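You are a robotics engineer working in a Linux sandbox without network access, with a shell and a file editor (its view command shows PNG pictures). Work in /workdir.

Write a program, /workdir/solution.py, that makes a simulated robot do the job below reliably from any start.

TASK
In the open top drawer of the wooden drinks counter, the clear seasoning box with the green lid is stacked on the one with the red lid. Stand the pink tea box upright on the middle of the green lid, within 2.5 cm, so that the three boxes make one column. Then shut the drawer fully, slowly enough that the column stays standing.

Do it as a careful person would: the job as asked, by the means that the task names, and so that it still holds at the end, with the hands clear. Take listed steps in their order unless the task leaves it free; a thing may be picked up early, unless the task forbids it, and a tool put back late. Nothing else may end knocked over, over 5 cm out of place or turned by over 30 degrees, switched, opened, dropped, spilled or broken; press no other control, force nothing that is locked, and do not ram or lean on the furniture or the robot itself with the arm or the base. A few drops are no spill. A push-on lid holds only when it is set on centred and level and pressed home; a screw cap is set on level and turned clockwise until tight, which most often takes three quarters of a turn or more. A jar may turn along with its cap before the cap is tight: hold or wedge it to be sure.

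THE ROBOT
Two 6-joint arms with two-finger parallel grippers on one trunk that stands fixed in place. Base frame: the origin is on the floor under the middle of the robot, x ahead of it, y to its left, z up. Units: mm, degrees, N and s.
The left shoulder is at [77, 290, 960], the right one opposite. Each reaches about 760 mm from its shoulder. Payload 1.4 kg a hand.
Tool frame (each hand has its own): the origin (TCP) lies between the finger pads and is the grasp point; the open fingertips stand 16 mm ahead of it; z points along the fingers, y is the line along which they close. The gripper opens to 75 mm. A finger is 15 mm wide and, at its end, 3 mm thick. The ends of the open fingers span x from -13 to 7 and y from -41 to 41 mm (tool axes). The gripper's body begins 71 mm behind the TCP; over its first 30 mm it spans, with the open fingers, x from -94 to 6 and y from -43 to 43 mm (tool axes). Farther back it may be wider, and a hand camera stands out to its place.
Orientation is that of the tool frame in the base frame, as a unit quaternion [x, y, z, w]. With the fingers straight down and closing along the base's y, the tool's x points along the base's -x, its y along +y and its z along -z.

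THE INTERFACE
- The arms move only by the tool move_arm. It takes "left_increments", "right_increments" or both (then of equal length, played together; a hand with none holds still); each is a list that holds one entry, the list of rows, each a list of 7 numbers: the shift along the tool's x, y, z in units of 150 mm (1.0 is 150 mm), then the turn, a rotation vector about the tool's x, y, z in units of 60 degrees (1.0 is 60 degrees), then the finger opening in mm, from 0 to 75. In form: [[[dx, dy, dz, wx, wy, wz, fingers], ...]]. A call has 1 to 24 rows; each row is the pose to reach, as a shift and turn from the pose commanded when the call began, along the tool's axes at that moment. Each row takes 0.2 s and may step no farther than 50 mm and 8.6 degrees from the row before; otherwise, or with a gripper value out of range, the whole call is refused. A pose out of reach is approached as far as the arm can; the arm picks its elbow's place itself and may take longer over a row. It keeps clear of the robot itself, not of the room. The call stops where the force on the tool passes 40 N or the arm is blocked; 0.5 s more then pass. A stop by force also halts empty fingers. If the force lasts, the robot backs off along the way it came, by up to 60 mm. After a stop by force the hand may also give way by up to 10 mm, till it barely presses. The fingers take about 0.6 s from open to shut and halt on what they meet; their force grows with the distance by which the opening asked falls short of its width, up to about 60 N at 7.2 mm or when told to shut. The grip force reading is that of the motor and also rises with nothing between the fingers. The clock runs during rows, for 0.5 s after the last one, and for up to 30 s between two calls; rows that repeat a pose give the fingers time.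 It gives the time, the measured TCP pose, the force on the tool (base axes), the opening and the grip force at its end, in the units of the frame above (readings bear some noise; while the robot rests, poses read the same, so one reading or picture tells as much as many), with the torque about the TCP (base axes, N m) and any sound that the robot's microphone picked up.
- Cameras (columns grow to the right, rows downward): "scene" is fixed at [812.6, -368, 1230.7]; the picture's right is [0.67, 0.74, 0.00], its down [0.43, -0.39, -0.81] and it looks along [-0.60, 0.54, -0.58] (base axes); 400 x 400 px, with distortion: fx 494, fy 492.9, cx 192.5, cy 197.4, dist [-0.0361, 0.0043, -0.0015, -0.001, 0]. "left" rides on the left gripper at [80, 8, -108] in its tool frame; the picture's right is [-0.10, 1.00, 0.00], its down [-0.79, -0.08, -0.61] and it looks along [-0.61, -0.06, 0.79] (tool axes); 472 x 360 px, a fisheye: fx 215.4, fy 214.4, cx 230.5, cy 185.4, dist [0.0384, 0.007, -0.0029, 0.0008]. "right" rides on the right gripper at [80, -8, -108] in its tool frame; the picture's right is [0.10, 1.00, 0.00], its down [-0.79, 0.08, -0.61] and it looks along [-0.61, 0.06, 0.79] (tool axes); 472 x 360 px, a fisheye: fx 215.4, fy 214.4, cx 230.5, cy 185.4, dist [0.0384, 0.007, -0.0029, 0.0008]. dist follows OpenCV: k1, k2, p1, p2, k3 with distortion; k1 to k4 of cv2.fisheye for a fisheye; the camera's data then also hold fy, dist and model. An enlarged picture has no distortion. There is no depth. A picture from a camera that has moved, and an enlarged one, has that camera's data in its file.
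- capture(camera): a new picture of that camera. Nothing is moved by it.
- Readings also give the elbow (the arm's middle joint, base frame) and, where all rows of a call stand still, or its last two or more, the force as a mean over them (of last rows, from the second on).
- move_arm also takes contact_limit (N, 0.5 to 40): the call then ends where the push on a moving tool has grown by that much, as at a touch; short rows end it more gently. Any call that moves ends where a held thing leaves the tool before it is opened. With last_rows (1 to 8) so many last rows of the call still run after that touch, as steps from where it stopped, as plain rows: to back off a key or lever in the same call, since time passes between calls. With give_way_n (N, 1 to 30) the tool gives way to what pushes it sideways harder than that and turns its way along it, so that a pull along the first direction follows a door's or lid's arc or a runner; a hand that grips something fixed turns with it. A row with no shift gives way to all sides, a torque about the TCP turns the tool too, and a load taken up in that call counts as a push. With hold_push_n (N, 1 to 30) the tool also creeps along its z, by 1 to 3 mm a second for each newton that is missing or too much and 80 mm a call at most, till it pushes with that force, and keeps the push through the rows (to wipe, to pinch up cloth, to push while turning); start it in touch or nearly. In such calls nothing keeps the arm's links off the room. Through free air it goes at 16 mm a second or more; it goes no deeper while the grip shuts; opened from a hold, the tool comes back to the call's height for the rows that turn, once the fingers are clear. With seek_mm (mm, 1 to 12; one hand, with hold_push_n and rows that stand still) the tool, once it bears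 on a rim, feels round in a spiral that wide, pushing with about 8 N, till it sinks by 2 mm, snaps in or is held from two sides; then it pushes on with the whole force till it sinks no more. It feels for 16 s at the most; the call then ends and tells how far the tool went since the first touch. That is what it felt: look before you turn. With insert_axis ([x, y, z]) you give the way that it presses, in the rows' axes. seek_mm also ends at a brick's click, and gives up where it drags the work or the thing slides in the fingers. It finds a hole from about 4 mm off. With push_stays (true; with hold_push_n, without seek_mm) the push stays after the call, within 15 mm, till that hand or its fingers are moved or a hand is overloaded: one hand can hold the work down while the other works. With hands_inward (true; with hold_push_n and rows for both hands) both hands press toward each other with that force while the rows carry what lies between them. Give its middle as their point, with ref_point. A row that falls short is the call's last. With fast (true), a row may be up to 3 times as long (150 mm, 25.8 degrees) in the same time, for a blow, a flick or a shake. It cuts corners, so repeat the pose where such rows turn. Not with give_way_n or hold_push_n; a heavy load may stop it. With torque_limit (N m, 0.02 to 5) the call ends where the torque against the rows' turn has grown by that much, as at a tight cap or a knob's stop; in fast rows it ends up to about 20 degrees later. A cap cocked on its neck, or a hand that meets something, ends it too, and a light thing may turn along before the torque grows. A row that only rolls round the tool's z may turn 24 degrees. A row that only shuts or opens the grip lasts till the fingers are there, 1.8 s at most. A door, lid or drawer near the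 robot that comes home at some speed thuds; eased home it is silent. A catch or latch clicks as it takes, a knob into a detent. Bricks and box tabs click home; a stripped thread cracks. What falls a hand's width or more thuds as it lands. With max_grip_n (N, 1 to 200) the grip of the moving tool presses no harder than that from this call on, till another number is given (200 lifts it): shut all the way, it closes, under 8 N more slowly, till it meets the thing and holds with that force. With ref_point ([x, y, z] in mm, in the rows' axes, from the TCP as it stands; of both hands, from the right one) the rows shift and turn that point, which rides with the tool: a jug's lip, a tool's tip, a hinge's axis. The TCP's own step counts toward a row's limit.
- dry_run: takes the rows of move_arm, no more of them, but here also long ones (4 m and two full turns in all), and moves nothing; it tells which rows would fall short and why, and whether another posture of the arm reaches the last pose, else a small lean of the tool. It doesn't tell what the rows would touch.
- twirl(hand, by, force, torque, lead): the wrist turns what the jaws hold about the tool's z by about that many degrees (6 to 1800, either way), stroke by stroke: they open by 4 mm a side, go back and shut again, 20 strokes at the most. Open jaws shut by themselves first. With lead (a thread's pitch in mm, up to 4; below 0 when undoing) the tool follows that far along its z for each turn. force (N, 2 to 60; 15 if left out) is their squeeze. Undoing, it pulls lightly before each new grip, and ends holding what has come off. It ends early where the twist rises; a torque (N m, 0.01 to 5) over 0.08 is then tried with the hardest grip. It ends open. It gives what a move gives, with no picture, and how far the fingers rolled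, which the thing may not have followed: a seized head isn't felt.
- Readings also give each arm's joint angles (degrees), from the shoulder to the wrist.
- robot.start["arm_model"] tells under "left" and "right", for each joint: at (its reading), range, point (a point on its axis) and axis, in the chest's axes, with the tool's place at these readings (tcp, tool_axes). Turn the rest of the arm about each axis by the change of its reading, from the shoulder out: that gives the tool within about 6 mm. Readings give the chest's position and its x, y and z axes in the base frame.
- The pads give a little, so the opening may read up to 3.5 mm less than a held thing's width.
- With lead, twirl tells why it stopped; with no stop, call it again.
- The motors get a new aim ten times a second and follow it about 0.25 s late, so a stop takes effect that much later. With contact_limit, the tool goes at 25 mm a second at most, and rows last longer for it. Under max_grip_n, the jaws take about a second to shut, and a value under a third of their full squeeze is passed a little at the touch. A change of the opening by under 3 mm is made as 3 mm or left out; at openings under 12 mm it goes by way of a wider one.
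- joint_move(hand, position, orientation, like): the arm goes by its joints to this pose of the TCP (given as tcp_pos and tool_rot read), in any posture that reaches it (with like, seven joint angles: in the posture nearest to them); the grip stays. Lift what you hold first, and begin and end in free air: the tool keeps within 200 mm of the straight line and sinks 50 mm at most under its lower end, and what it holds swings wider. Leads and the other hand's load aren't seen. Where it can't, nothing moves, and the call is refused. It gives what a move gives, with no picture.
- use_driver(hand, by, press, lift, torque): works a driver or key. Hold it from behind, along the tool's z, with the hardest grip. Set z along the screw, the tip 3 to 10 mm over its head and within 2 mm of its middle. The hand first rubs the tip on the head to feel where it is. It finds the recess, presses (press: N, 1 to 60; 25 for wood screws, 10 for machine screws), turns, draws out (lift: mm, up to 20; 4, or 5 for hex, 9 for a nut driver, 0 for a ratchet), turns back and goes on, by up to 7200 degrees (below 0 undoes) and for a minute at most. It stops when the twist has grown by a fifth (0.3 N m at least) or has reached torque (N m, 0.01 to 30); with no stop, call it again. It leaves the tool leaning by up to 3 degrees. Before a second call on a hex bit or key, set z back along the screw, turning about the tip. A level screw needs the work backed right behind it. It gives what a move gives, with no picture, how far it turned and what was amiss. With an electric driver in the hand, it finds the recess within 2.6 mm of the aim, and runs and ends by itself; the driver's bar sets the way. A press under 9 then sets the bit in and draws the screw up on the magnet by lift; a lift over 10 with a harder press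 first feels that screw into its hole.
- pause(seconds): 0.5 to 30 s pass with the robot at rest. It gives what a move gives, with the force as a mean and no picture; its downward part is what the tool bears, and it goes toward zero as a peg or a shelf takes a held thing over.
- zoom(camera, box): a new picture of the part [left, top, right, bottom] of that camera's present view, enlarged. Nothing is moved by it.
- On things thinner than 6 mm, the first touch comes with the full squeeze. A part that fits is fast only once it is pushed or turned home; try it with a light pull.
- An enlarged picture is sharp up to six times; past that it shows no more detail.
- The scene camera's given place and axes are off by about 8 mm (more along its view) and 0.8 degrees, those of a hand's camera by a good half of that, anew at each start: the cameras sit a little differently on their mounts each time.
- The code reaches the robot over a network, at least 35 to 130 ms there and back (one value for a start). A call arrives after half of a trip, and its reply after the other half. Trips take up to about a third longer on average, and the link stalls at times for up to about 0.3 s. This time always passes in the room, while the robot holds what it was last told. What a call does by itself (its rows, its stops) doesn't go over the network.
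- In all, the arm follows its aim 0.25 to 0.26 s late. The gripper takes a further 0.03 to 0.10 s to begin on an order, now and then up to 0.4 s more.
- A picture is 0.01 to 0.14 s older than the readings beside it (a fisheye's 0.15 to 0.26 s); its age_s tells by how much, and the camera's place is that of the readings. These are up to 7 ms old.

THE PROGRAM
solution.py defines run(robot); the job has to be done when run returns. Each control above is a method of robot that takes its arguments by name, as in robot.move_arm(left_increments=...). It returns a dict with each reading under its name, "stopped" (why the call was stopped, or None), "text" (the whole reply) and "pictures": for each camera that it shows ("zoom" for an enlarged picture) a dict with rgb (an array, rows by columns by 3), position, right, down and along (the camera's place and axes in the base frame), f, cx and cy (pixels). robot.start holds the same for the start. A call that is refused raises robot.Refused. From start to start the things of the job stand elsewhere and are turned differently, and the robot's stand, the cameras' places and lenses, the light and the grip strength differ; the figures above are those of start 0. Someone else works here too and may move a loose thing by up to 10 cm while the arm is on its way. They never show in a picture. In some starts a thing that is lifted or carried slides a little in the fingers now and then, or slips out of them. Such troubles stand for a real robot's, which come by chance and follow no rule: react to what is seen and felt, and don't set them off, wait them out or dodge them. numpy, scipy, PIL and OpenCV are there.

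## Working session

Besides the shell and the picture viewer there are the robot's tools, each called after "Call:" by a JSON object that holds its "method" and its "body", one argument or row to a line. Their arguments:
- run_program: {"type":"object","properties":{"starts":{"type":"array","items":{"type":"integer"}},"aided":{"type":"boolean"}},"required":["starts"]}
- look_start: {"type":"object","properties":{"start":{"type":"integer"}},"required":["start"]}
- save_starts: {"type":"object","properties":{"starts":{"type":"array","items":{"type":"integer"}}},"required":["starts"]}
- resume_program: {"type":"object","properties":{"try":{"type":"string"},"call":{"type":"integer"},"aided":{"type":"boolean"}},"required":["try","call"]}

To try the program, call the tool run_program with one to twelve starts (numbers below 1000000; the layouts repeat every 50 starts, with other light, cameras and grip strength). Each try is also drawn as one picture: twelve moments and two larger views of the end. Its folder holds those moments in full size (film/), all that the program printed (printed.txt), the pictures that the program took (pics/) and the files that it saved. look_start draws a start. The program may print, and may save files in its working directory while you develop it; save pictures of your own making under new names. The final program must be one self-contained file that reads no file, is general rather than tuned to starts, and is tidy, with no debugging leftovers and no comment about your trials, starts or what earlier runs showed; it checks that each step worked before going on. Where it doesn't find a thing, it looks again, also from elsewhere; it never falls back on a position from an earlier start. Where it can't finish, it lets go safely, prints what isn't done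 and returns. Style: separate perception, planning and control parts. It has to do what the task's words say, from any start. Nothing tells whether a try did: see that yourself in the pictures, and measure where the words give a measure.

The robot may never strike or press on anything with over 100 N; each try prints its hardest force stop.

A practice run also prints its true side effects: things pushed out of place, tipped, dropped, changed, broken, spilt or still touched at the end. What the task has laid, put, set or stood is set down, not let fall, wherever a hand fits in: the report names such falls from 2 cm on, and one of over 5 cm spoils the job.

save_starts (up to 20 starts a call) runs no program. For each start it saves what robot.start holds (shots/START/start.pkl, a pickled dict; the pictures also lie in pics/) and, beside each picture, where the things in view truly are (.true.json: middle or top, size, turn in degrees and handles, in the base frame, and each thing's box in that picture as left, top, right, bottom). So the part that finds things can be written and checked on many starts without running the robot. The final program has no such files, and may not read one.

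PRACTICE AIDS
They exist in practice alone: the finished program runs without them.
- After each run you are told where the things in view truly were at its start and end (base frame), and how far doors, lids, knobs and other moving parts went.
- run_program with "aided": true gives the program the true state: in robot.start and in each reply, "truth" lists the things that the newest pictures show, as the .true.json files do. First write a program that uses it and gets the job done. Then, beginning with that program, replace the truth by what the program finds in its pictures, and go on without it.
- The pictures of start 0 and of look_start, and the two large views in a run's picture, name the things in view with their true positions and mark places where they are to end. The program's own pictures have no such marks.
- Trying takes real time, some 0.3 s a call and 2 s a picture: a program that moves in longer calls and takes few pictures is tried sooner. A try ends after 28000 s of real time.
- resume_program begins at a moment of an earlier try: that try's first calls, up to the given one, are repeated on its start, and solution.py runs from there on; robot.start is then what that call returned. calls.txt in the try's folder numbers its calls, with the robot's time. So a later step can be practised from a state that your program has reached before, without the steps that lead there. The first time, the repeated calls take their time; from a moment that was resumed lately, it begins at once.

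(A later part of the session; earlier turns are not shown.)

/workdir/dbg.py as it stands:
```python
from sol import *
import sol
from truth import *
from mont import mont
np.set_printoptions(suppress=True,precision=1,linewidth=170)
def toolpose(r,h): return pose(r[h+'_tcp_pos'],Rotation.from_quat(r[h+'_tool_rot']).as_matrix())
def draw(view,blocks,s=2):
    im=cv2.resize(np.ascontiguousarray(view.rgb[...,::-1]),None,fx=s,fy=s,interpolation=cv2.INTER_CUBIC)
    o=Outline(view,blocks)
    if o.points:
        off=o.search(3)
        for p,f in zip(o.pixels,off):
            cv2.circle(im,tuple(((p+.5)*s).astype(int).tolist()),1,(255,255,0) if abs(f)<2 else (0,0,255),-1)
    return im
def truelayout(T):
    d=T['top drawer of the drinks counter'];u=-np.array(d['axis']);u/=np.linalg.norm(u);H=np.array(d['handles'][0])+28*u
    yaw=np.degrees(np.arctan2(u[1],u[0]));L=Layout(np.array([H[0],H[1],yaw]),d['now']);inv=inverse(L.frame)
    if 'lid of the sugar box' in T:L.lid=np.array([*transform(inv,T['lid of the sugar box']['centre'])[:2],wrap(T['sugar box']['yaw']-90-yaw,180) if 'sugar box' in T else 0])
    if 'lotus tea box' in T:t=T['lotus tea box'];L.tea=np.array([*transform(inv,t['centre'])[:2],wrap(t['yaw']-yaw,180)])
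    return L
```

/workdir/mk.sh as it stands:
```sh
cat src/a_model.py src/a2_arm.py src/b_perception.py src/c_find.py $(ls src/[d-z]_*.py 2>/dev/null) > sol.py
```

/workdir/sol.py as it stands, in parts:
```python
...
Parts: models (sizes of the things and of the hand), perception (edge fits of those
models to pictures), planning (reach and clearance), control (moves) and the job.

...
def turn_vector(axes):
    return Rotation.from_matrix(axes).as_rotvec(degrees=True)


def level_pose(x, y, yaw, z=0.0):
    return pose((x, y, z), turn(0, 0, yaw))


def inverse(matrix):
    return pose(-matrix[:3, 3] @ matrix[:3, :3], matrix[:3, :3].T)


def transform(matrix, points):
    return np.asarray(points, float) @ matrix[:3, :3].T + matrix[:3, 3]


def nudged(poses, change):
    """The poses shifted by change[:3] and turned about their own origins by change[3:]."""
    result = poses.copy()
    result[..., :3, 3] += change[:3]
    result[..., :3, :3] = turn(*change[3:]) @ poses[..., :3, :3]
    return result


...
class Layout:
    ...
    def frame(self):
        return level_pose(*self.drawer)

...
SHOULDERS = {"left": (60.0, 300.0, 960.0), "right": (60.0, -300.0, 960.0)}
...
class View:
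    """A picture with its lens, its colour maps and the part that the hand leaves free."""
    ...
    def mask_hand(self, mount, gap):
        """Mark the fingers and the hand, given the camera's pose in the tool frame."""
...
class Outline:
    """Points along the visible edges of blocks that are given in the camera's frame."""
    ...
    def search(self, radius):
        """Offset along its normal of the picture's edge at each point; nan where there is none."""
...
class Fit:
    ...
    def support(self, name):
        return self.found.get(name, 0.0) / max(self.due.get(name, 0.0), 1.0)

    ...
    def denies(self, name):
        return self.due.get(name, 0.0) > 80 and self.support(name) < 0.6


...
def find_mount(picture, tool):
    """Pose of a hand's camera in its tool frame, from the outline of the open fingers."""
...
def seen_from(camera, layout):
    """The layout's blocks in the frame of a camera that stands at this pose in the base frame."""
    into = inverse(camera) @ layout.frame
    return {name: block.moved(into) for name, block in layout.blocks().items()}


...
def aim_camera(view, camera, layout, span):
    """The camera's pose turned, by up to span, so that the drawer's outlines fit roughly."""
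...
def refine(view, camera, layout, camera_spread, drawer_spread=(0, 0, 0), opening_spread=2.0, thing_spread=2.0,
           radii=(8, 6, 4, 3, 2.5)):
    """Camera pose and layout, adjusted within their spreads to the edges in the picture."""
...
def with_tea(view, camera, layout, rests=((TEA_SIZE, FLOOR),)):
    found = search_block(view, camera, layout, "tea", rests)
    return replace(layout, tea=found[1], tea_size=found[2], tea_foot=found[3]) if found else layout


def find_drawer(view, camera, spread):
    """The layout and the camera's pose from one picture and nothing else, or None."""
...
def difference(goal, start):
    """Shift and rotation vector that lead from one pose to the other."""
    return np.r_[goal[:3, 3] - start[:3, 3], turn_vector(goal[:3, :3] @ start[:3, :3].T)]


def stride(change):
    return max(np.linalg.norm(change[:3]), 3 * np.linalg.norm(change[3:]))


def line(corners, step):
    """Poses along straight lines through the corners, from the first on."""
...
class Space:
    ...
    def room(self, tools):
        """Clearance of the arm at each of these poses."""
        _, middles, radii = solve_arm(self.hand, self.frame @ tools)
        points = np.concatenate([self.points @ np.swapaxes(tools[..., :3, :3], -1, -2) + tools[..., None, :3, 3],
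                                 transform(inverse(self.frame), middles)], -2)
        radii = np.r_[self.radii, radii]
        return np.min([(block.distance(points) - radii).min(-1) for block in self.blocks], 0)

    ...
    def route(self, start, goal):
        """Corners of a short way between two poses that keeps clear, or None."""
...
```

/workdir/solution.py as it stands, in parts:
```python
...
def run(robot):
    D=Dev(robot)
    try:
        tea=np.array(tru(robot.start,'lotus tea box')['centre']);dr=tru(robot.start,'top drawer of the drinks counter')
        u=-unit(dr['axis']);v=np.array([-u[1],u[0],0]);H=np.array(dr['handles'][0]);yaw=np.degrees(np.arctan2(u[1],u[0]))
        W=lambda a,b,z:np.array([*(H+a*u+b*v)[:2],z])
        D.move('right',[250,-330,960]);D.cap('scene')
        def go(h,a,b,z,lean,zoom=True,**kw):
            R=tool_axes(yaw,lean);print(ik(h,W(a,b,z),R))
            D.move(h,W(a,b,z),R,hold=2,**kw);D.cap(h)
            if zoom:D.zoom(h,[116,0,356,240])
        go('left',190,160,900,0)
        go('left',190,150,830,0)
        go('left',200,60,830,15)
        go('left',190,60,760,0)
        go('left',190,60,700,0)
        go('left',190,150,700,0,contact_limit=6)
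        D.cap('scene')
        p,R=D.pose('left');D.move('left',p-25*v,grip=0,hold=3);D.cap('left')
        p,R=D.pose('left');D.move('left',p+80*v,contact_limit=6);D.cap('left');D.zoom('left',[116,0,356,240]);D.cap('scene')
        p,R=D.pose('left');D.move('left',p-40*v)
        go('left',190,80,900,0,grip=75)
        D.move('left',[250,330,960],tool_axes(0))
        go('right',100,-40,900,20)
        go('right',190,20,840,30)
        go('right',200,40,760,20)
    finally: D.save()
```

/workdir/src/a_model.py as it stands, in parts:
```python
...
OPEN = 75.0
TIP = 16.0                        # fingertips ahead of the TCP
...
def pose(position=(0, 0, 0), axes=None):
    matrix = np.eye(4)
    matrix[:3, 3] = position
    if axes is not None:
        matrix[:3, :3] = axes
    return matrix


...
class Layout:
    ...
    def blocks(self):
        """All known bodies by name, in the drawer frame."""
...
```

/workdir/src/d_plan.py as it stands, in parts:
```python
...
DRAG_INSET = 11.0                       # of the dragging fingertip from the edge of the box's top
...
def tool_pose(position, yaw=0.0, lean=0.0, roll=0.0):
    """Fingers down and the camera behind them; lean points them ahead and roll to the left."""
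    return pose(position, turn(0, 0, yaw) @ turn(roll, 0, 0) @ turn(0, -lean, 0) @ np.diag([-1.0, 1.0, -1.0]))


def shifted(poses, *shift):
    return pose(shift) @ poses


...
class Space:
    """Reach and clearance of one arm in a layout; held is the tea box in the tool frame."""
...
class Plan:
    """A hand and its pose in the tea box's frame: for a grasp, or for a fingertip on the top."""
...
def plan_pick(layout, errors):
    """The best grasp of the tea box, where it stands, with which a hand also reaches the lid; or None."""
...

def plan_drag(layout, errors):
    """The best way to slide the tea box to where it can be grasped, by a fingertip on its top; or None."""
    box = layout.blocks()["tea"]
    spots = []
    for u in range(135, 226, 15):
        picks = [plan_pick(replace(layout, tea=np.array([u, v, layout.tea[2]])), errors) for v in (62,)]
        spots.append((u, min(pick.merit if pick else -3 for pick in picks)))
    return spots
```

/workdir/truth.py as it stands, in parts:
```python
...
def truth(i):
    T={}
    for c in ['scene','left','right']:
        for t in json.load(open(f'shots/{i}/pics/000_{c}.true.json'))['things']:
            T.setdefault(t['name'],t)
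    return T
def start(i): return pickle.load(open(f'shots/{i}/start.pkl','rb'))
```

```bash
cd /workdir && python - <<'E'
s=open('src/d_plan.py').read()
a=s.index('def plan_drag(')
s=s[:a]+'''def good_spots(layout, errors):
    """(merit, (u, v)) of places on the drawer's floor from which the tea box could be picked."""
    us, spots = np.arange(135, 241, 15), []
    for v in (48, 65, 84):
        picks = [plan_pick(replace(layout, tea=np.array([u, v, layout.tea[2]])), errors) for u in us]
        merits = np.convolve([pick.merit if pick else -2.5 for pick in picks], (0.25, 0.5, 0.25), "valid")
        spots += [(merit, np.array([u, v])) for u, merit, pick in zip(us[1:], merits, picks[1:]) if pick]
    return spots


def touch_pose(point, side, yaw, lean, roll):
    """Tool pose with the lowest corner of the fingertip on this side at the point."""
    axes = tool_pose((0, 0, 0), yaw, lean, side * roll)[:3, :3]
    return pose(point - axes @ (7 * np.sign(lean), side * OPEN / 2, TIP), axes)


def plan_drag(layout, errors, spots):
    """The best way to slide the tea box toward one of the spots by a fingertip on its top, or None."""
    box = layout.blocks()["tea"]
    ways = np.array(list(itertools.product((-1, 1), range(-45, 46, 15), range(-24, 41, 8), (20, 26), (-12, 0, 12))), float)
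    points = np.c_[ways[:, 1], ways[:, 0] * (box.half[1] - DRAG_INSET), np.full(len(ways), box.half[2])]
    touches = np.array([touch_pose(point, side, yaw, lean, roll)
                        for point, (side, _, lean, roll, yaw) in zip(points, ways)])
    costs = (ways[:, 1] / 70) ** 2 + (ways[:, 2] / 70) ** 2 + np.abs(ways[:, 4]) / 100
    starts, best = box.pose @ touches, None
    for hand in SHOULDERS:
        space = Space(layout, hand, errors[hand], ignore=("tea",))
        ease = space.ease(np.stack([starts, shifted(starts, 0, 0, 30)], 1))
        for (merit, spot), part in itertools.product(spots, (1.0, 0.6)):
            shift = np.r_[part * (spot - layout.tea[:2]), 0]
            length = np.linalg.norm(shift)
            way = shift[:2] @ box.pose[:2, :2] / (length + 1e-9) + 1e-9
            ahead = ((np.sign(way) * box.half[:2] - points[:, :2]) / way).min(1)
            gain = merit - costs - length / 250 - 4 * (1 - part) + np.minimum(ahead - 60, 0) / 40
            hopeful = np.flatnonzero((ease >= 0) & (ahead > 50) & (ease + gain > (best.merit if best else -np.inf)))
            if length > 12 and len(hopeful):
                ends = shifted(starts[hopeful], *shift)
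                both = np.minimum(ease[hopeful], space.ease(np.stack([ends, shifted(ends, 0, 0, 30)], 1)))
                merits = np.where(both >= 0, both + gain[hopeful], -np.inf)
                if merits.max() > (best.merit if best else -np.inf):
                    best = Plan(hand, touches[hopeful[merits.argmax()]], merits.max(), shift=shift)
    return best
'''
open('src/d_plan.py','w').write(s)
E
sh mk.sh; cat > p2.py <<'E'
from dbg import *
import time
E={h:np.zeros(6) for h in SHOULDERS};SP={}
def desc(o):
    g=o.tool;return '%s m%4.1f z %s p %s'%(o.hand[0],o.merit,g[:3,2]*10,g[:3,3])
for i in range(30):
    L=truelayout(truth(i));k=tuple(L.drawer.round());t0=time.time()
    o=plan_pick(L,E);print(i,L.drawer,L.tea,'PICK',desc(o) if o else None)
    if o is None or o.merit<0.4:
        if k not in SP:SP[k]=good_spots(L,E)
        o=plan_drag(L,E,SP[k]);print('      DRAG',(desc(o),L.tea+o.shift) if o else None,round(time.time()-t0,1))
E
python p2.py
```

```text
0 [ 380.8 -107.2   45. ] [211.  127.3   0. ] PICK None
      DRAG ('r m 1.4 z [ 5.3  2.9 -8. ] p [ -2.5 -19.6  40.9]', array([195.,  84.,   0.])) 3.6
1 [380.8 -37.2  45. ] [158.   71.4   0. ] PICK r m-0.3 z [ 5.   0.  -8.7] p [24.   0.  11.5]
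      DRAG None 3.3
2 [ 380.8 -107.2   45. ] [103.5 135.8   0. ] PICK None
      DRAG None 0.5
3 [ 380.8 -107.2   45. ] [ 85.1 120.2   0. ] PICK None
      DRAG None 0.5
4 [380.8 -37.2  45. ] [225.1 111.7   0. ] PICK None
      DRAG ('l m 0.6 z [ 4.6  2.2 -8.6] p [-23.7 -18.8  41.1]', array([210.,  84.,   0.])) 0.6
5 [ 380.8 -107.2   45. ] [92.2 53.7  0. ] PICK None
      DRAG None 0.5
6 [380.8 -37.2  45. ] [129.  125.9   0. ] PICK None
      DRAG ('l m-0.0 z [ 1.4  3.4 -9.3] p [ 19.7 -19.5  40.5]', array([165.,  84.,   0.])) 0.5
7 [344.8  -1.2  45. ] [170.  103.2   0. ] PICK None
      DRAG ('l m 1.9 z [ 1.4  3.4 -9.3] p [  4.7 -19.5  40.5]', array([150.,  84.,   0.])) 6.8
8 [344.8  -1.2  45. ] [173.5 106.8   0. ] PICK None
      DRAG ('l m 1.8 z [ 1.4  3.4 -9.3] p [  4.7 -19.5  40.5]', array([150.,  84.,   0.])) 1.1
9 [ 380.8 -107.2   45. ] [218.8 132.2   0. ] PICK None
      DRAG ('r m 0.9 z [ 5.3  2.9 -8. ] p [ -2.5 -19.6  40.9]', array([195.,  84.,   0.])) 0.4
10 [ 450.8 -107.2   45. ] [173.5  41.7   0. ] PICK None
      DRAG ('l m-0.1 z [ 2.  -3.8 -9. ] p [-19.2  18.3  40.9]', array([210.,  48.,   0.])) 2.4
11 [ 450.8 -107.2   45. ] [177.1 110.3   0. ] PICK None
      DRAG ('r m 0.3 z [ 6.8  1.2 -7.2] p [ 16.7 -17.6  40.4]', array([195.,  84.,   0.])) 0.3
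12 [344.8 -72.2  45. ] [177.8  70.    0. ] PICK r m 0.9 z [ 3.6  0.  -9.3] p [ 0.   0.  11.5]
13 [380.8 -37.2  45. ] [195.4  73.5   0. ] PICK r m 0.1 z [ 5.   0.  -8.7] p [-16.    0.   11.5]
      DRAG ('l m-0.7 z [ 6.8  1.2 -7.2] p [  1.7 -17.6  40.4]', array([225.,  65.,   0.])) 0.4
14 [ 380.8 -107.2   45. ] [185.5 113.1   0. ] PICK None
      DRAG ('r m 1.4 z [ 4.1  3.1 -8.6] p [ -0.1 -19.7  41.1]', array([180.,  84.,   0.])) 0.4
15 [344.8  -1.2  45. ] [203.2  70.    0. ] PICK l m 0.9 z [ 3.1  0.  -9.5] p [ 0.   0.  11.5]
16 [ 380.8 -107.2   45. ] [202.5 110.3   0. ] PICK None
      DRAG ('r m 1.4 z [ 5.3  2.9 -8. ] p [ 12.5 -19.6  40.9]', array([180.,  84.,   0.])) 0.4
17 [393. -45.  -0.] [202. 126.   0.] PICK None
      DRAG ('r m 0.3 z [ 6.4  2.6 -7.2] p [ -4.9 -19.5  40.4]', array([225.,  84.,   0.])) 2.3
18 [ 450.8 -107.2   45. ] [160.1  21.2   0. ] PICK None
      DRAG ('l m-0.5 z [ 3.3 -3.9 -8.6] p [ 8.5 18.8 41.1]', array([210.,  48.,   0.])) 0.5
19 [ 380.8 -107.2   45. ] [217.4  68.6   0. ] PICK r m 0.6 z [ 4.5  0.  -8.9] p [-16.    0.   11.5]
20 [380.8 -37.2  45. ] [160.1  79.2   0. ] PICK r m-0.3 z [ 5.   0.  -8.7] p [16.   0.  11.5]
      DRAG ('l m 0.2 z [ 1.4  3.4 -9.3] p [-10.3 -19.5  40.5]', array([195.,  84.,   0.])) 0.4
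21 [ 380.8 -107.2   45. ] [95.  38.2  0. ] PICK None
      DRAG ('l m-1.6 z [-0.9 -4.3 -9. ] p [23.5 18.3 35.4]', array([128. ,  44.1,   0. ])) 0.6
22 [344.8 -72.2  45. ] [174.2   4.2   0. ] PICK None
      DRAG ('l m 1.3 z [ 0.  -3.4 -9.4] p [-15.   19.2  39.7]', array([165.,  48.,   0.])) 3.1
23 [ 380.8 -107.2   45. ] [101.4  16.3   0. ] PICK None
      DRAG ('l m-1.1 z [-0.7 -3.3 -9.4] p [23.5 18.3 39.7]', array([130.6,  35.3,   0. ])) 0.6
24 [ 380.8 -107.2   45. ] [139.6  95.5   0. ] PICK r m-0.2 z [ 3.1  0.  -9.5] p [24.   0.  11.5]
      DRAG ('r m 0.3 z [ 3.3  3.9 -8.6] p [ 23.5 -18.8  41.1]', array([150.,  84.,   0.])) 0.4
25 [343.   5.  -0.] [182. 118.   0.] PICK None
      DRAG ('l m 1.4 z [ 5.3  2.9 -8. ] p [ 12.5 -19.6  40.9]', array([195.,  84.,   0.])) 3.1
26 [415.8 -72.2  45. ] [117.   40.3   0. ] PICK None
      DRAG ('l m-2.0 z [-0.7 -3.3 -9.4] p [ 8.5 18.3 39.7]', array([136.8,  44.9,   0. ])) 2.5
27 [415.8 -72.2  45. ] [107.1  27.6   0. ] PICK None
      DRAG ('l m-2.1 z [ 0.7 -3.6 -9.3] p [28.1 17.6 40.5]', array([141.8,  50. ,   0. ])) 0.5
28 [415.8 -72.2  45. ] [165.   61.5   0. ] PICK r m-0.1 z [ 4.5  0.  -8.9] p [ 8.   0.  11.5]
      DRAG None 0.3
29 [ 380.8 -107.2   45. ] [194.7  87.    0. ] PICK r m 0.8 z [ 4.5  0.  -8.9] p [ 0.   0.  11.5]
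```

```bash
cd /workdir && cat > src/e_control.py <<'E'


# ======================================================================================
# Control
# ======================================================================================

ROW_TIME, MOST_ROWS = 0.2, 24
PARKED = {"left": tool_pose((235, 310, 1000)), "right": tool_pose((235, -310, 1000))}


class Arm:
    """One arm, moved by its true poses in the base frame; error leads from its readings to those."""

    def __init__(self, robot, hand):
        self.robot, self.hand = robot, hand
        self.take(robot.start)
        self.command, self.opening = self.read, OPEN
        self.error, self.doubt = np.zeros(6), 30.0
        picture = robot.start["pictures"][hand]
        self.given_mount = inverse(self.read) @ View(picture).pose
        self.mount = find_mount(picture, self.read)

    def take(self, reply):
        self.read = pose(reply[self.hand + "_tcp_pos"], Rotation.from_quat(reply[self.hand + "_tool_rot"]).as_matrix())
        self.gap, self.force = reply[self.hand + "_finger_gap"], np.array(reply[self.hand + "_wrist_force"])

    @property
    def pose(self):
        return nudged(self.read, self.error)

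    @property
    def lag(self):
        return difference(self.read, self.command)

    def play(self, aims, **options):
        """Command these poses, one a row; the reason if the arm stopped early."""
        for first in range(0, len(aims), MOST_ROWS):
            part = aims[first:first + MOST_ROWS]
            steps = inverse(self.command) @ part
            rows = [[*(step[:3, 3] / 150).tolist(), *(turn_vector(step[:3, :3]) / 60).tolist(), float(self.opening)]
                    for step in steps]
            reply = self.robot.move_arm(**{self.hand + "_increments": [rows]}, **options)
            self.take(reply)
            self.command = part[-1]
            if reply["stopped"] or "out of reach" in reply["text"]:
                self.command = self.read
                return reply["stopped"] or "out of reach"
        return None

    def follow(self, corners, speed, keep_lag=False, **options):
        """Go through these true poses; with keep_lag the command stays as far ahead as it is now."""
        offset = self.error + keep_lag * self.lag
        aims = line([self.command] + [nudged(corner, -offset) for corner in corners], speed * ROW_TIME)
        return self.play(np.concatenate([aims[1:], aims[-1:]]), **options)

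    def grip(self, opening, **options):
        self.opening = opening
        return self.play(np.array([self.command] * 3), **options)
E
cat > devhooks.py <<'E'


# ---- dev hooks ----
import pickle as _pk, time as _time
np.set_printoptions(suppress=True, precision=1, linewidth=200)
_LOG=[]
class _Wrap:
    def __init__(s,r): s._r=r; s.start=r.start; s.Refused=r.Refused; _LOG.append(('start',{},r.start)); s.n=0
    def __getattr__(s,k):
        f=getattr(s._r,k)
        def g(**kw):
            r=f(**kw); s.n+=1; _LOG.append((k,kw,r))
            if k=='move_arm':
                for h in('left','right'):
                    if h+'_increments' in kw:
                        rows=kw[h+'_increments'][0]
                        print('   #%d t%.1f %s rows %d d %s'%(s.n,r['t'],h,len(rows),np.array(rows[-1][:3])*150),'at',r[h+'_tcp_pos'],'F',r[h+'_wrist_force'],'gap',r[h+'_finger_gap'],r[h+'_grasp_force'],{a:b for a,b in kw.items() if 'incr' not in a} or '',r['stopped'] or '',
                              [l for l in r['text'].split('\n') if not l.startswith(('t:','left_','right_','chest','left joints','right joints','truth'))and l] or '')
            return r
        return g
def _draw(view,blocks,s=2):
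    im=cv2.resize(np.ascontiguousarray(view.rgb[...,::-1]),None,fx=s,fy=s,interpolation=cv2.INTER_CUBIC)
    o=Outline(view,blocks)
    if o.points:
        off=o.search(3)
        for p,f in zip(o.pixels,off):
            cv2.circle(im,tuple(((p+.5)*s).astype(int).tolist()),1,(255,255,0) if abs(f)<2 else (0,0,255),-1)
    return im
def _truth(name='lotus tea box'):
    for k,kw,r in _LOG[::-1]:
        t=r.get('truth')
        if t:
            for x in (t['things'] if isinstance(t,dict) else t):
                if x['name']==name: return x
E
cat > exp1.py <<'E'

def look(arm,layout,tag=''):
    pic=arm.robot.capture(camera=arm.hand)['pictures'][arm.hand]
    view=View(pic);view.mask_hand(arm.mount,arm.gap)
    read=view.pose@inverse(arm.given_mount)
    cam=nudged(read,arm.error)@arm.mount
    if arm.doubt>20: cam=aim_camera(view,cam,layout,7)
    c0=cam
    cam,L,fit=refine(view,cam,layout,(15,2) if arm.doubt>20 else (4,1))
    if fit.denies('tea') or tag=='moved':
        cam,L,fit=refine(view,c0,replace(layout,tea=None),(4,1));L=with_tea(view,cam,L);cam,L,fit=refine(view,cam,L,(4,1),thing_spread=4)
    arm.error=difference(cam@inverse(arm.mount),read);arm.doubt=3
    t=_truth()
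    print('look',tag,'#',arm.robot.n,'err',arm.error,'drift',difference(read,arm.read)[:3],'lid',L.lid,'tea',L.tea,'true',t and (transform(inverse(TF),t['centre']),round(t['yaw']-L.drawer[2]),t['tilt']),{k[:5]:round(float(fit.support(k)),2) for k in fit.due})
    cv2.imwrite('o_%03d.png'%arm.robot.n,_draw(view,seen_from(cam,L)))
    return L
def go(arm,L,goal_fn,ignore=()):
    for k in range(8):
        goal=goal_fn(L);here=inverse(L.frame)@arm.pose
        d=difference(goal,here);print('to go',d)
        if np.abs(d[:3]).max()<3 and arm.doubt<5:return L
        sp=Space(L,arm.hand,arm.error,ignore=ignore);way=sp.route(here,goal)
        poses=line(way,10);room=sp.room(poses);s=np.arange(len(poses))*10
        bad=np.flatnonzero((room<arm.doubt+0.08*s)&(s>40));n=bad[0] if len(bad) else len(poses)
        print('route',[w[:3,3] for w in way],'minroom',room.min(),'n',n,len(poses))
        arm.follow(L.frame@poses[1:n][::-1][::3][::-1],150,keep_lag=stride(d)<25);print('lag',arm.lag)
        L=look(arm,L)
    return L
def run(robot):
    global TF
    robot=_Wrap(robot)
    try:
        d=_truth('top drawer of the drinks counter');u=-np.array(d['axis']);u/=np.linalg.norm(u);H=np.array(d['handles'][0])+27.4*u
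        TF=level_pose(H[0],H[1],np.degrees(np.arctan2(u[1],u[0])))
        arms={h:Arm(robot,h) for h in SHOULDERS}
        for h in('right','left'):arms[h].follow([PARKED[h]],200)
        v=View(robot.capture(camera='scene')['pictures']['scene']);cam,L,f=find_drawer(v,v.pose,(6,.6))
        L=with_tea(v,cam,L);cam,L,f=refine(v,cam,L,(2,.2),(3,3,1),5,4);print(L)
        E={h:a.error for h,a in arms.items()}
        plan=plan_drag(L,E,good_spots(L,E));print(plan)
        arm=arms[plan.hand];up=lambda z:(lambda L:shifted(L.blocks()['tea'].pose@plan.tool,0,0,z))
        L=go(arm,L,up(30));L=go(arm,L,up(12))
        t0=up(0)(L)
        for z in(6,0,-4,-8):
            arm.follow([L.frame@shifted(t0,0,0,z)],30,keep_lag=True) if z==6 else arm.play(np.array([shifted(arm.command,0,0,-6 if z==0 else -4)]*3))
            print('z',z,difference(inverse(L.frame)@arm.pose,t0),'lag',arm.lag)
        L=look(arm,L,'pressed');print(difference(inverse(L.frame)@arm.pose,up(0)(L)))
        n=3
        for k in range(n):
            arm.play(line([arm.command,shifted(arm.command,*(L.frame[:3,:3]@plan.shift/n))],4)[1:]);arm.play(arm.command[None])
            print('lag',arm.lag,'hand',difference(inverse(L.frame)@arm.pose,t0))
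            L=look(arm,L,'moved');print(difference(inverse(L.frame)@arm.pose,up(0)(L)))
        robot.capture(camera='scene')
        arm.follow([shifted(arm.pose,0,0,35)],60);L=look(arm,L,'moved')
    finally:_pk.dump(_LOG,open('log.pkl','wb'))
E
sh mk.sh; cat sol.py devhooks.py exp1.py > solution.py
```

```text
(no output)
```

Call:
{"method": "run_program", "body": {
  "starts": [0,9,6],
  "aided": true
}}

```text
start 0: the program ran to its end; ended at 33 s after 30 calls; force stops 0; side effects: none; picture: runs/006_start0/film.png
truly, at the start (base frame, mm): lotus tea box middle [440.0, 132.0, 611.0], turned -135.0 degrees; lid of the sugar box middle [526.0, -68.0, 714.0], turned to -0.0 degrees (shut 0.0, open 110.0); top drawer of the drinks counter middle [514.0, 26.0, 647.0], slid to 300.0 (shut 0.0, open 391.0); dessert bowl middle [551.0, 197.0, 866.0], turned 135.0 degrees; bowl of soybeans middle [460.0, 361.0, 868.0], turned 135.0 degrees; juice jug middle [326.0, 454.0, 898.0], turned -135.0 degrees; dessert bowl middle [646.0, 102.0, 866.0], turned 135.0 degrees; sugar box middle [523.0, -71.0, 678.0], turned 135.0 degrees; lid of the salt box middle [526.0, -68.0, 642.0], turned to -0.0 degrees (shut 0.0, open 110.0); salt box middle [523.0, -71.0, 606.0], turned 135.0 degrees
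truly, at the end (base frame, mm): lotus tea box middle [446.0, 120.0, 611.0], turned -133.0 degrees; lid of the sugar box middle [526.0, -68.0, 714.0], turned to -0.0 degrees (shut 0.0, open 110.0); top drawer of the drinks counter middle [514.0, 26.0, 647.0], slid to 300.0 (shut 0.0, open 391.0); dessert spoon middle [572.0, 163.0, 575.0], turned 135.0 degrees; sugar box middle [523.0, -71.0, 678.0], turned 135.0 degrees; lid of the salt box middle [526.0, -68.0, 642.0], turned to -0.0 degrees (shut 0.0, open 110.0); dessert spoon middle [627.0, 45.0, 575.0], turned 135.0 degrees; salt box middle [523.0, -71.0, 606.0], turned 135.0 degrees; dessert spoon middle [605.0, 201.0, 575.0], turned 135.0 degrees; juice jug middle [326.0, 454.0, 898.0], turned -135.0 degrees; dessert bowl middle [551.0, 197.0, 866.0], turned 135.0 degrees; dessert spoon middle [643.0, 234.0, 575.0], turned 135.0 degrees; dessert spoon middle [712.0, 94.0, 575.0], turned 135.0 degrees; dessert bowl middle [646.0, 102.0, 866.0], turned 135.0 degrees; bowl of soybeans middle [460.0, 361.0, 868.0], turned 135.0 degrees; motor switch of the cane press middle [261.0, 575.0, 1090.0], turned to -12.0 degrees (shut -12.0, open 12.0)
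truly, parts that move: lid of the sugar box turns from 0 (shut) to 110 (open) degrees: -0 at the start, -0 to -0 on the way, -0 at the end; top drawer of the drinks counter slides from 0 (shut) to 391 (open) mm: 300 at the start, 300 to 300 on the way, 300 at the end; lid of the salt box turns from 0 (shut) to 110 (open) degrees: -0 at the start, -0 to -0 on the way, -0 at the end; motor switch of the cane press turns from -12 (shut) to 12 (open) degrees: -12 at the start, -12 to -12 on the way, -12 at the end

z 0 [-0.8  0.3  0.1 -0.   0.5 -0.2] lag [ 2.  -0.1  7.8  0.4  0.1 -0.2]
   #16 t23.1 right rows 3 d [ 1.9 -1.3  3.3] at [450.8, 117.2, 651.4] F [-3.3, -3.7, 4.7] gap 75.0 0.1   
z -4 [ 1.1  0.5 -0.7 -0.   0.1 -0.2] lag [ 3.2  1.4 11.   0.7 -0.2 -0.2]
   #17 t24.3 right rows 3 d [ 1.9 -1.3  3.3] at [451.4, 118.4, 651.1] F [-4.0, -5.3, 6.7] gap 75.0 0.2   
z -8 [ 2.4  0.9 -1.   0.2 -0.   0. ] lag [ 3.8  2.6 14.7  1.  -0.1 -0. ]
look pressed # 18 err [-10.    8.    1.2   1.2  -0.5  -0.9] drift [-0.3  0.   0.1] lid [133.8 -74.2   0.3] tea [212.4 129.5  -0.3] true (array([212.3, 128. , 611. ]), -180, 0) {'tea': 0.92}
[ 1.   0.2 -0.1  0.2 -0.4  0.4]
   #19 t25.8 right rows 4 d [  2.4 -14.   -7. ] at [455.8, 115.4, 650.6] F [0.8, 2.4, 2.1] gap 75.0 0.0   
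   #20 t26.5 right rows 1 d [0. 0. 0.] at [455.9, 115.3, 650.6] F [-0.1, 2.7, 2.6] gap 75.0 0.1   
lag [ 1.8 13.8 14.2  2.2 -0.6  0.5] hand [ 2.8 -4.8 -0.6  0.8 -1.6  0.5]
look moved # 21 err [-10.7   9.6   1.    1.2  -0.5  -0.7] drift [-0.5 -0.3  0.3] lid [133.8 -74.2   0.3] tea [212.8 127.2  -0.5] true (array([212.3, 128. , 611. ]), -180, 0) {'tea': 0.92}
[ 2.4 -1.2 -0.8  0.8 -1.5  1.3]
   #22 t28.1 right rows 4 d [  2.4 -14.   -7. ] at [460.1, 107.6, 649.7] F [3.5, 4.9, 0.0] gap 75.0 0.1   
   #23 t28.9 right rows 1 d [0. 0. 0.] at [460.1, 107.6, 649.6] F [3.2, 3.9, 0.1] gap 75.0 0.1   
lag [-0.5 20.5 13.2  3.7 -0.4  1.1] hand [  1.  -11.5  -1.8   2.   -2.4   1.4]
look moved # 24 err [-10.7  10.1   0.9   1.1  -0.5  -0.7] drift [ 0.  -0.4  0.3] lid [133.8 -74.2   0.3] tea [212.2 123.5  -0.3] true (array([210.9, 125.2, 611. ]), -180, 0) {'tea': 0.91}
[ 0.8 -5.6 -1.9  1.8 -2.3  1.7]
   #25 t30.5 right rows 4 d [  2.4 -14.   -7. ] at [467.1, 93.4, 649.2] F [-1.3, 2.4, 2.3] gap 75.0 0.0   
   #26 t31.2 right rows 1 d [0. 0. 0.] at [467.2, 93.4, 649.4] F [2.8, 4.6, -0.3] gap 75.0 0.2   
lag [ 0.1 20.7 13.   3.8 -0.5  1.1] hand [ -3.6 -26.3  -2.1   1.9  -2.5   1.4]
look moved # 27 err [-11.3  10.9   0.6   1.   -0.3  -0.5] drift [-0.3 -0.2  0.2] lid [133.8 -74.2   0.3] tea [208.6 113.9   1.5] true (array([207.4, 114.6, 611. ]), -178, 0) {'lid': 0.0, 'tea': 0.93}
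[ -1.  -10.1  -2.4   2.   -2.3   0. ]
   #29 t33.3 right rows 6 d [-33.1  29.5 -27.7] at [466.3, 92.1, 676.1] F [5.4, 3.8, -3.6] gap 75.0 0.1   
look moved # 30 err [-11.6  11.7  -0.7   0.3  -0.6  -0.3] drift [-0.4 -0.3  0.4] lid [134.1 -73.7   0.4] tea [208.6 118.6   2.2] true (array([207.4, 114.6, 611. ]), -178, 0) {'workt': 0.0, 'lid': 0.58, 'tea': 0.94}

start 9: the program crashed; ended at 42 s after 43 calls; force stops 0; side effects: stall unit drawer31 is still touched; picture: runs/006_start9/film.png
truly, at the start (base frame, mm): lotus tea box middle [442.0, 141.0, 611.0], turned -135.0 degrees; lid of the sugar box middle [526.0, -68.0, 714.0], turned to -0.0 degrees (shut 0.0, open 110.0); top drawer of the drinks counter middle [514.0, 26.0, 647.0], slid to 300.0 (shut 0.0, open 391.0); bowl of soybeans middle [460.0, 361.0, 868.0], turned 135.0 degrees; juice jug middle [326.0, 454.0, 898.0], turned -135.0 degrees; sugar box middle [523.0, -71.0, 678.0], turned 135.0 degrees; lid of the salt box middle [526.0, -68.0, 642.0], turned to -0.0 degrees (shut 0.0, open 110.0); dessert bowl middle [697.0, 343.0, 866.0], turned 135.0 degrees; dessert spoon middle [572.0, 163.0, 575.0], turned 135.0 degrees; salt box middle [523.0, -71.0, 606.0], turned 135.0 degrees; dessert spoon middle [605.0, 201.0, 575.0], turned 135.0 degrees; dessert bowl middle [792.0, 247.0, 866.0], turned 135.0 degrees; dessert spoon middle [627.0, 45.0, 575.0], turned 135.0 degrees
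truly, at the end (base frame, mm): lotus tea box middle [349.0, 49.0, 611.0], turned -135.0 degrees; lid of the sugar box middle [477.0, -117.0, 714.0], turned to -0.0 degrees (shut 0.0, open 110.0); top drawer of the drinks counter middle [465.0, -22.0, 647.0], slid to 368.9 (shut 0.0, open 391.0); dessert spoon middle [523.0, 114.0, 575.0], turned 135.0 degrees; lid of the salt box middle [477.0, -117.0, 642.0], turned to -0.0 degrees (shut 0.0, open 110.0); sugar box middle [474.0, -120.0, 678.0], turned 135.0 degrees; salt box middle [474.0, -120.0, 606.0], turned 135.0 degrees; juice jug middle [326.0, 454.0, 898.0], turned -135.0 degrees; dessert spoon middle [577.0, -4.0, 575.0], turned 135.0 degrees; dessert spoon middle [556.0, 152.0, 575.0], turned 135.0 degrees; bowl of soybeans middle [460.0, 361.0, 868.0], turned 135.0 degrees; dessert spoon middle [594.0, 185.0, 575.0], turned 135.0 degrees; dessert spoon middle [663.0, 45.0, 575.0], turned 135.0 degrees; dessert spoon middle [712.0, 130.0, 575.0], turned 135.0 degrees; second door of the drinks counter middle [319.0, 384.0, 446.0], turned to 0.0 degrees (shut 0.0, open 110.0)
truly, parts that move: lid of the sugar box turns from 0 (shut) to 110 (open) degrees: -0 at the start, -0 to -0 on the way, -0 at the end; top drawer of the drinks counter slides from 0 (shut) to 391 (open) mm: 300 at the start, 300 to 368.9 on the way, 368.9 at the end; lid of the salt box turns from 0 (shut) to 110 (open) degrees: -0 at the start, -0 to -0 on the way, -0 at the end; motor switch of the cane press turns from -12 (shut) to 12 (open) degrees: -12 at the start, -12 to -12 on the way, -12 at the end; second door of the drinks counter turns from 0 (shut) to 110 (open) degrees: 0 at the start, 0 to 0 on the way, 0 at the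 end
te [array([141.4, 118.4, 653.1]), array([-38.6, 118.4, 773.1]), array([133.7, 123.2, 664.4])] minroom -24.864326504427652 n 5 44
   #34 t34.0 right rows 3 d [ 23.8   6.2 -30.7] at [356.6, 44.7, 666.4] F [7.4, 4.6, -7.2] gap 75.1 0.0   
lag [30.9 23.6  7.8  5.  -7.2  0.4]
look  # 35 err [21.1  2.7 -5.4 -1.7 -3.6  2.9] drift [-0.2  0.4  0.2] lid [132.9 -77.3   0.3] tea [136.1 142.9   0.4] true (array([ 89.3, 132.2, 611. ]), -180, 0) {}
   #36 t35.9 right rows 6 d [-24.2   3.9  13.4] at [352.2, 48.1, 663.8] F [-0.5, -0.7, 1.9] gap 75.1 0.0   
z 6 [-28.3   2.5   6.    1.4   6.2  -0.3] lag [ 9.1  5.3  7.8  1.7 -1.9  0.2]
   #37 t37.1 right rows 3 d [ 1.9 -2.5  5.1] at [351.9, 48.1, 660.2] F [-0.3, -2.9, 2.8] gap 75.1 0.0   
z 0 [-28.5   2.7   2.4   1.4   6.5  -0.5] lag [ 8.8  5.3 10.2  1.5 -1.6 -0. ]
   #38 t38.3 right rows 3 d [ 1.3 -1.7  3.4] at [351.5, 48.5, 656.8] F [-2.0, -3.1, 4.6] gap 75.1 0.0   
z -4 [-28.5   3.3  -1.    1.7   6.5  -0.6] lag [ 8.4  5.7 10.8  1.7 -1.4 -0.1]
   #39 t39.5 right rows 3 d [ 1.3 -1.7  3.4] at [350.8, 49.2, 656.3] F [-4.4, -3.9, 6.0] gap 75.1 0.0   
z -8 [-28.5   4.3  -1.5   2.    6.6  -0.5] lag [ 7.7  6.4 14.3  1.8 -1.1  0. ]
look pressed # 40 err [21.1  2.7 -5.4 -1.7 -3.6  2.9] drift [-0.   0.6  0.3] lid [132.9 -77.3   0.3] tea [136.1 142.9   0.4] true (array([ 88.6, 132.9, 611. ]), -180, 0) {}
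[-28.5   4.3  -1.5   2.    6.6  -0.5]
   #41 t41.2 right rows 5 d [  3.6 -15.3  -8.9] at [357.3, 43.7, 656.2] F [1.1, 3.5, 1.1] gap 75.1 0.1   
   #42 t42.0 right rows 1 d [0. 0. 0.] at [357.7, 43.2, 656.1] F [0.8, 2.5, 2.5] gap 75.1 0.0   
lag [ 9.4 17.7 14.1  3.2 -1.4 -0.3] hand [-27.9  -4.9  -1.7   2.8   5.5  -0.6]
look moved # 43 err [21.1  2.7 -5.4 -1.7 -3.6  2.9] drift [-0.3  0.5  0.4] lid [132.9 -77.3   0.3] tea None true (array([ 88.6, 132.9, 611. ]), -180, 0) {}
Traceback (most recent call last):
  File "solution.py", line 951, in run
    L=look(arm,L,'moved');print(difference(inverse(L.frame)@arm.pose,up(0)(L)))
                                                                     ~~~~~^^^
  File "solution.py", line 940, in <lambda>
    arm=arms[plan.hand];up=lambda z:(lambda L:shifted(L.blocks()['tea'].pose@plan.tool,0,0,z))
                                                      ~~~~~~~~~~^^^^^^^
KeyError: 'tea'

start 6: the program crashed; ended at 4 s after 3 calls; force stops 0; side effects: none; picture: runs/006_start6/film.png
truly, at the start (base frame, mm): lotus tea box middle [383.0, 143.0, 611.0], turned -135.0 degrees; lid of the sugar box middle [526.0, 3.0, 714.0], turned to -0.0 degrees (shut 0.0, open 110.0); top drawer of the drinks counter middle [514.0, 97.0, 647.0], slid to 300.0 (shut 0.0, open 391.0); bowl of soybeans middle [460.0, 431.0, 868.0], turned 135.0 degrees; dessert bowl middle [612.0, 329.0, 866.0], turned 135.0 degrees; juice jug middle [326.0, 524.0, 898.0], turned -135.0 degrees; sugar box middle [523.0, 0.0, 678.0], turned 135.0 degrees; dessert bowl middle [707.0, 233.0, 866.0], turned 135.0 degrees; lid of the salt box middle [526.0, 3.0, 642.0], turned to -0.0 degrees (shut 0.0, open 110.0)
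truly, at the end (base frame, mm): lotus tea box middle [383.0, 143.0, 611.0], turned -135.0 degrees; lid of the sugar box middle [526.0, 3.0, 714.0], turned to -0.0 degrees (shut 0.0, open 110.0); top drawer of the drinks counter middle [514.0, 97.0, 647.0], slid to 300.0 (shut 0.0, open 391.0); juice jug middle [326.0, 524.0, 898.0], turned -135.0 degrees; bowl of soybeans middle [460.0, 431.0, 868.0], turned 135.0 degrees; dessert bowl middle [612.0, 329.0, 866.0], turned 135.0 degrees
truly, parts that move: lid of the sugar box turns from 0 (shut) to 110 (open) degrees: -0 at the start, -0 to -0 on the way, -0 at the end; top drawer of the drinks counter slides from 0 (shut) to 391 (open) mm: 300 at the start, 300 to 300 on the way, 300 at the end; lid of the salt box turns from 0 (shut) to 110 (open) degrees: -0 at the start, -0 to -0 on the way, -0 at the end
   #1 t2.1 right rows 7 d [  25.7 -229.4    2.2] at [236.8, -311.6, 1000.9] F [0.5, -0.1, -0.3] gap 75.0 0.1   
   #2 t3.6 left rows 5 d [ 58.2 147.4  -9.7] at [237.9, 311.4, 1000.3] F [2.2, -0.2, 1.6] gap 75.0 0.1   
Layout(drawer=array([439.5, -84.3,  44.7]), opening=np.float64(307.3066349833703), lid=array([134. ,  -6.8,   0.3]), tea=array([ 93.3, 158.5,   3.7]), tea_size=(130.0, 65.0, 75.0), tea_foot=574.0)
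None
Traceback (most recent call last):
  File "solution.py", line 940, in run
    arm=arms[plan.hand];up=lambda z:(lambda L:shifted(L.blocks()['tea'].pose@plan.tool,0,0,z))
             ^^^^^^^^^
AttributeError: 'NoneType' object has no attribute 'hand'
```

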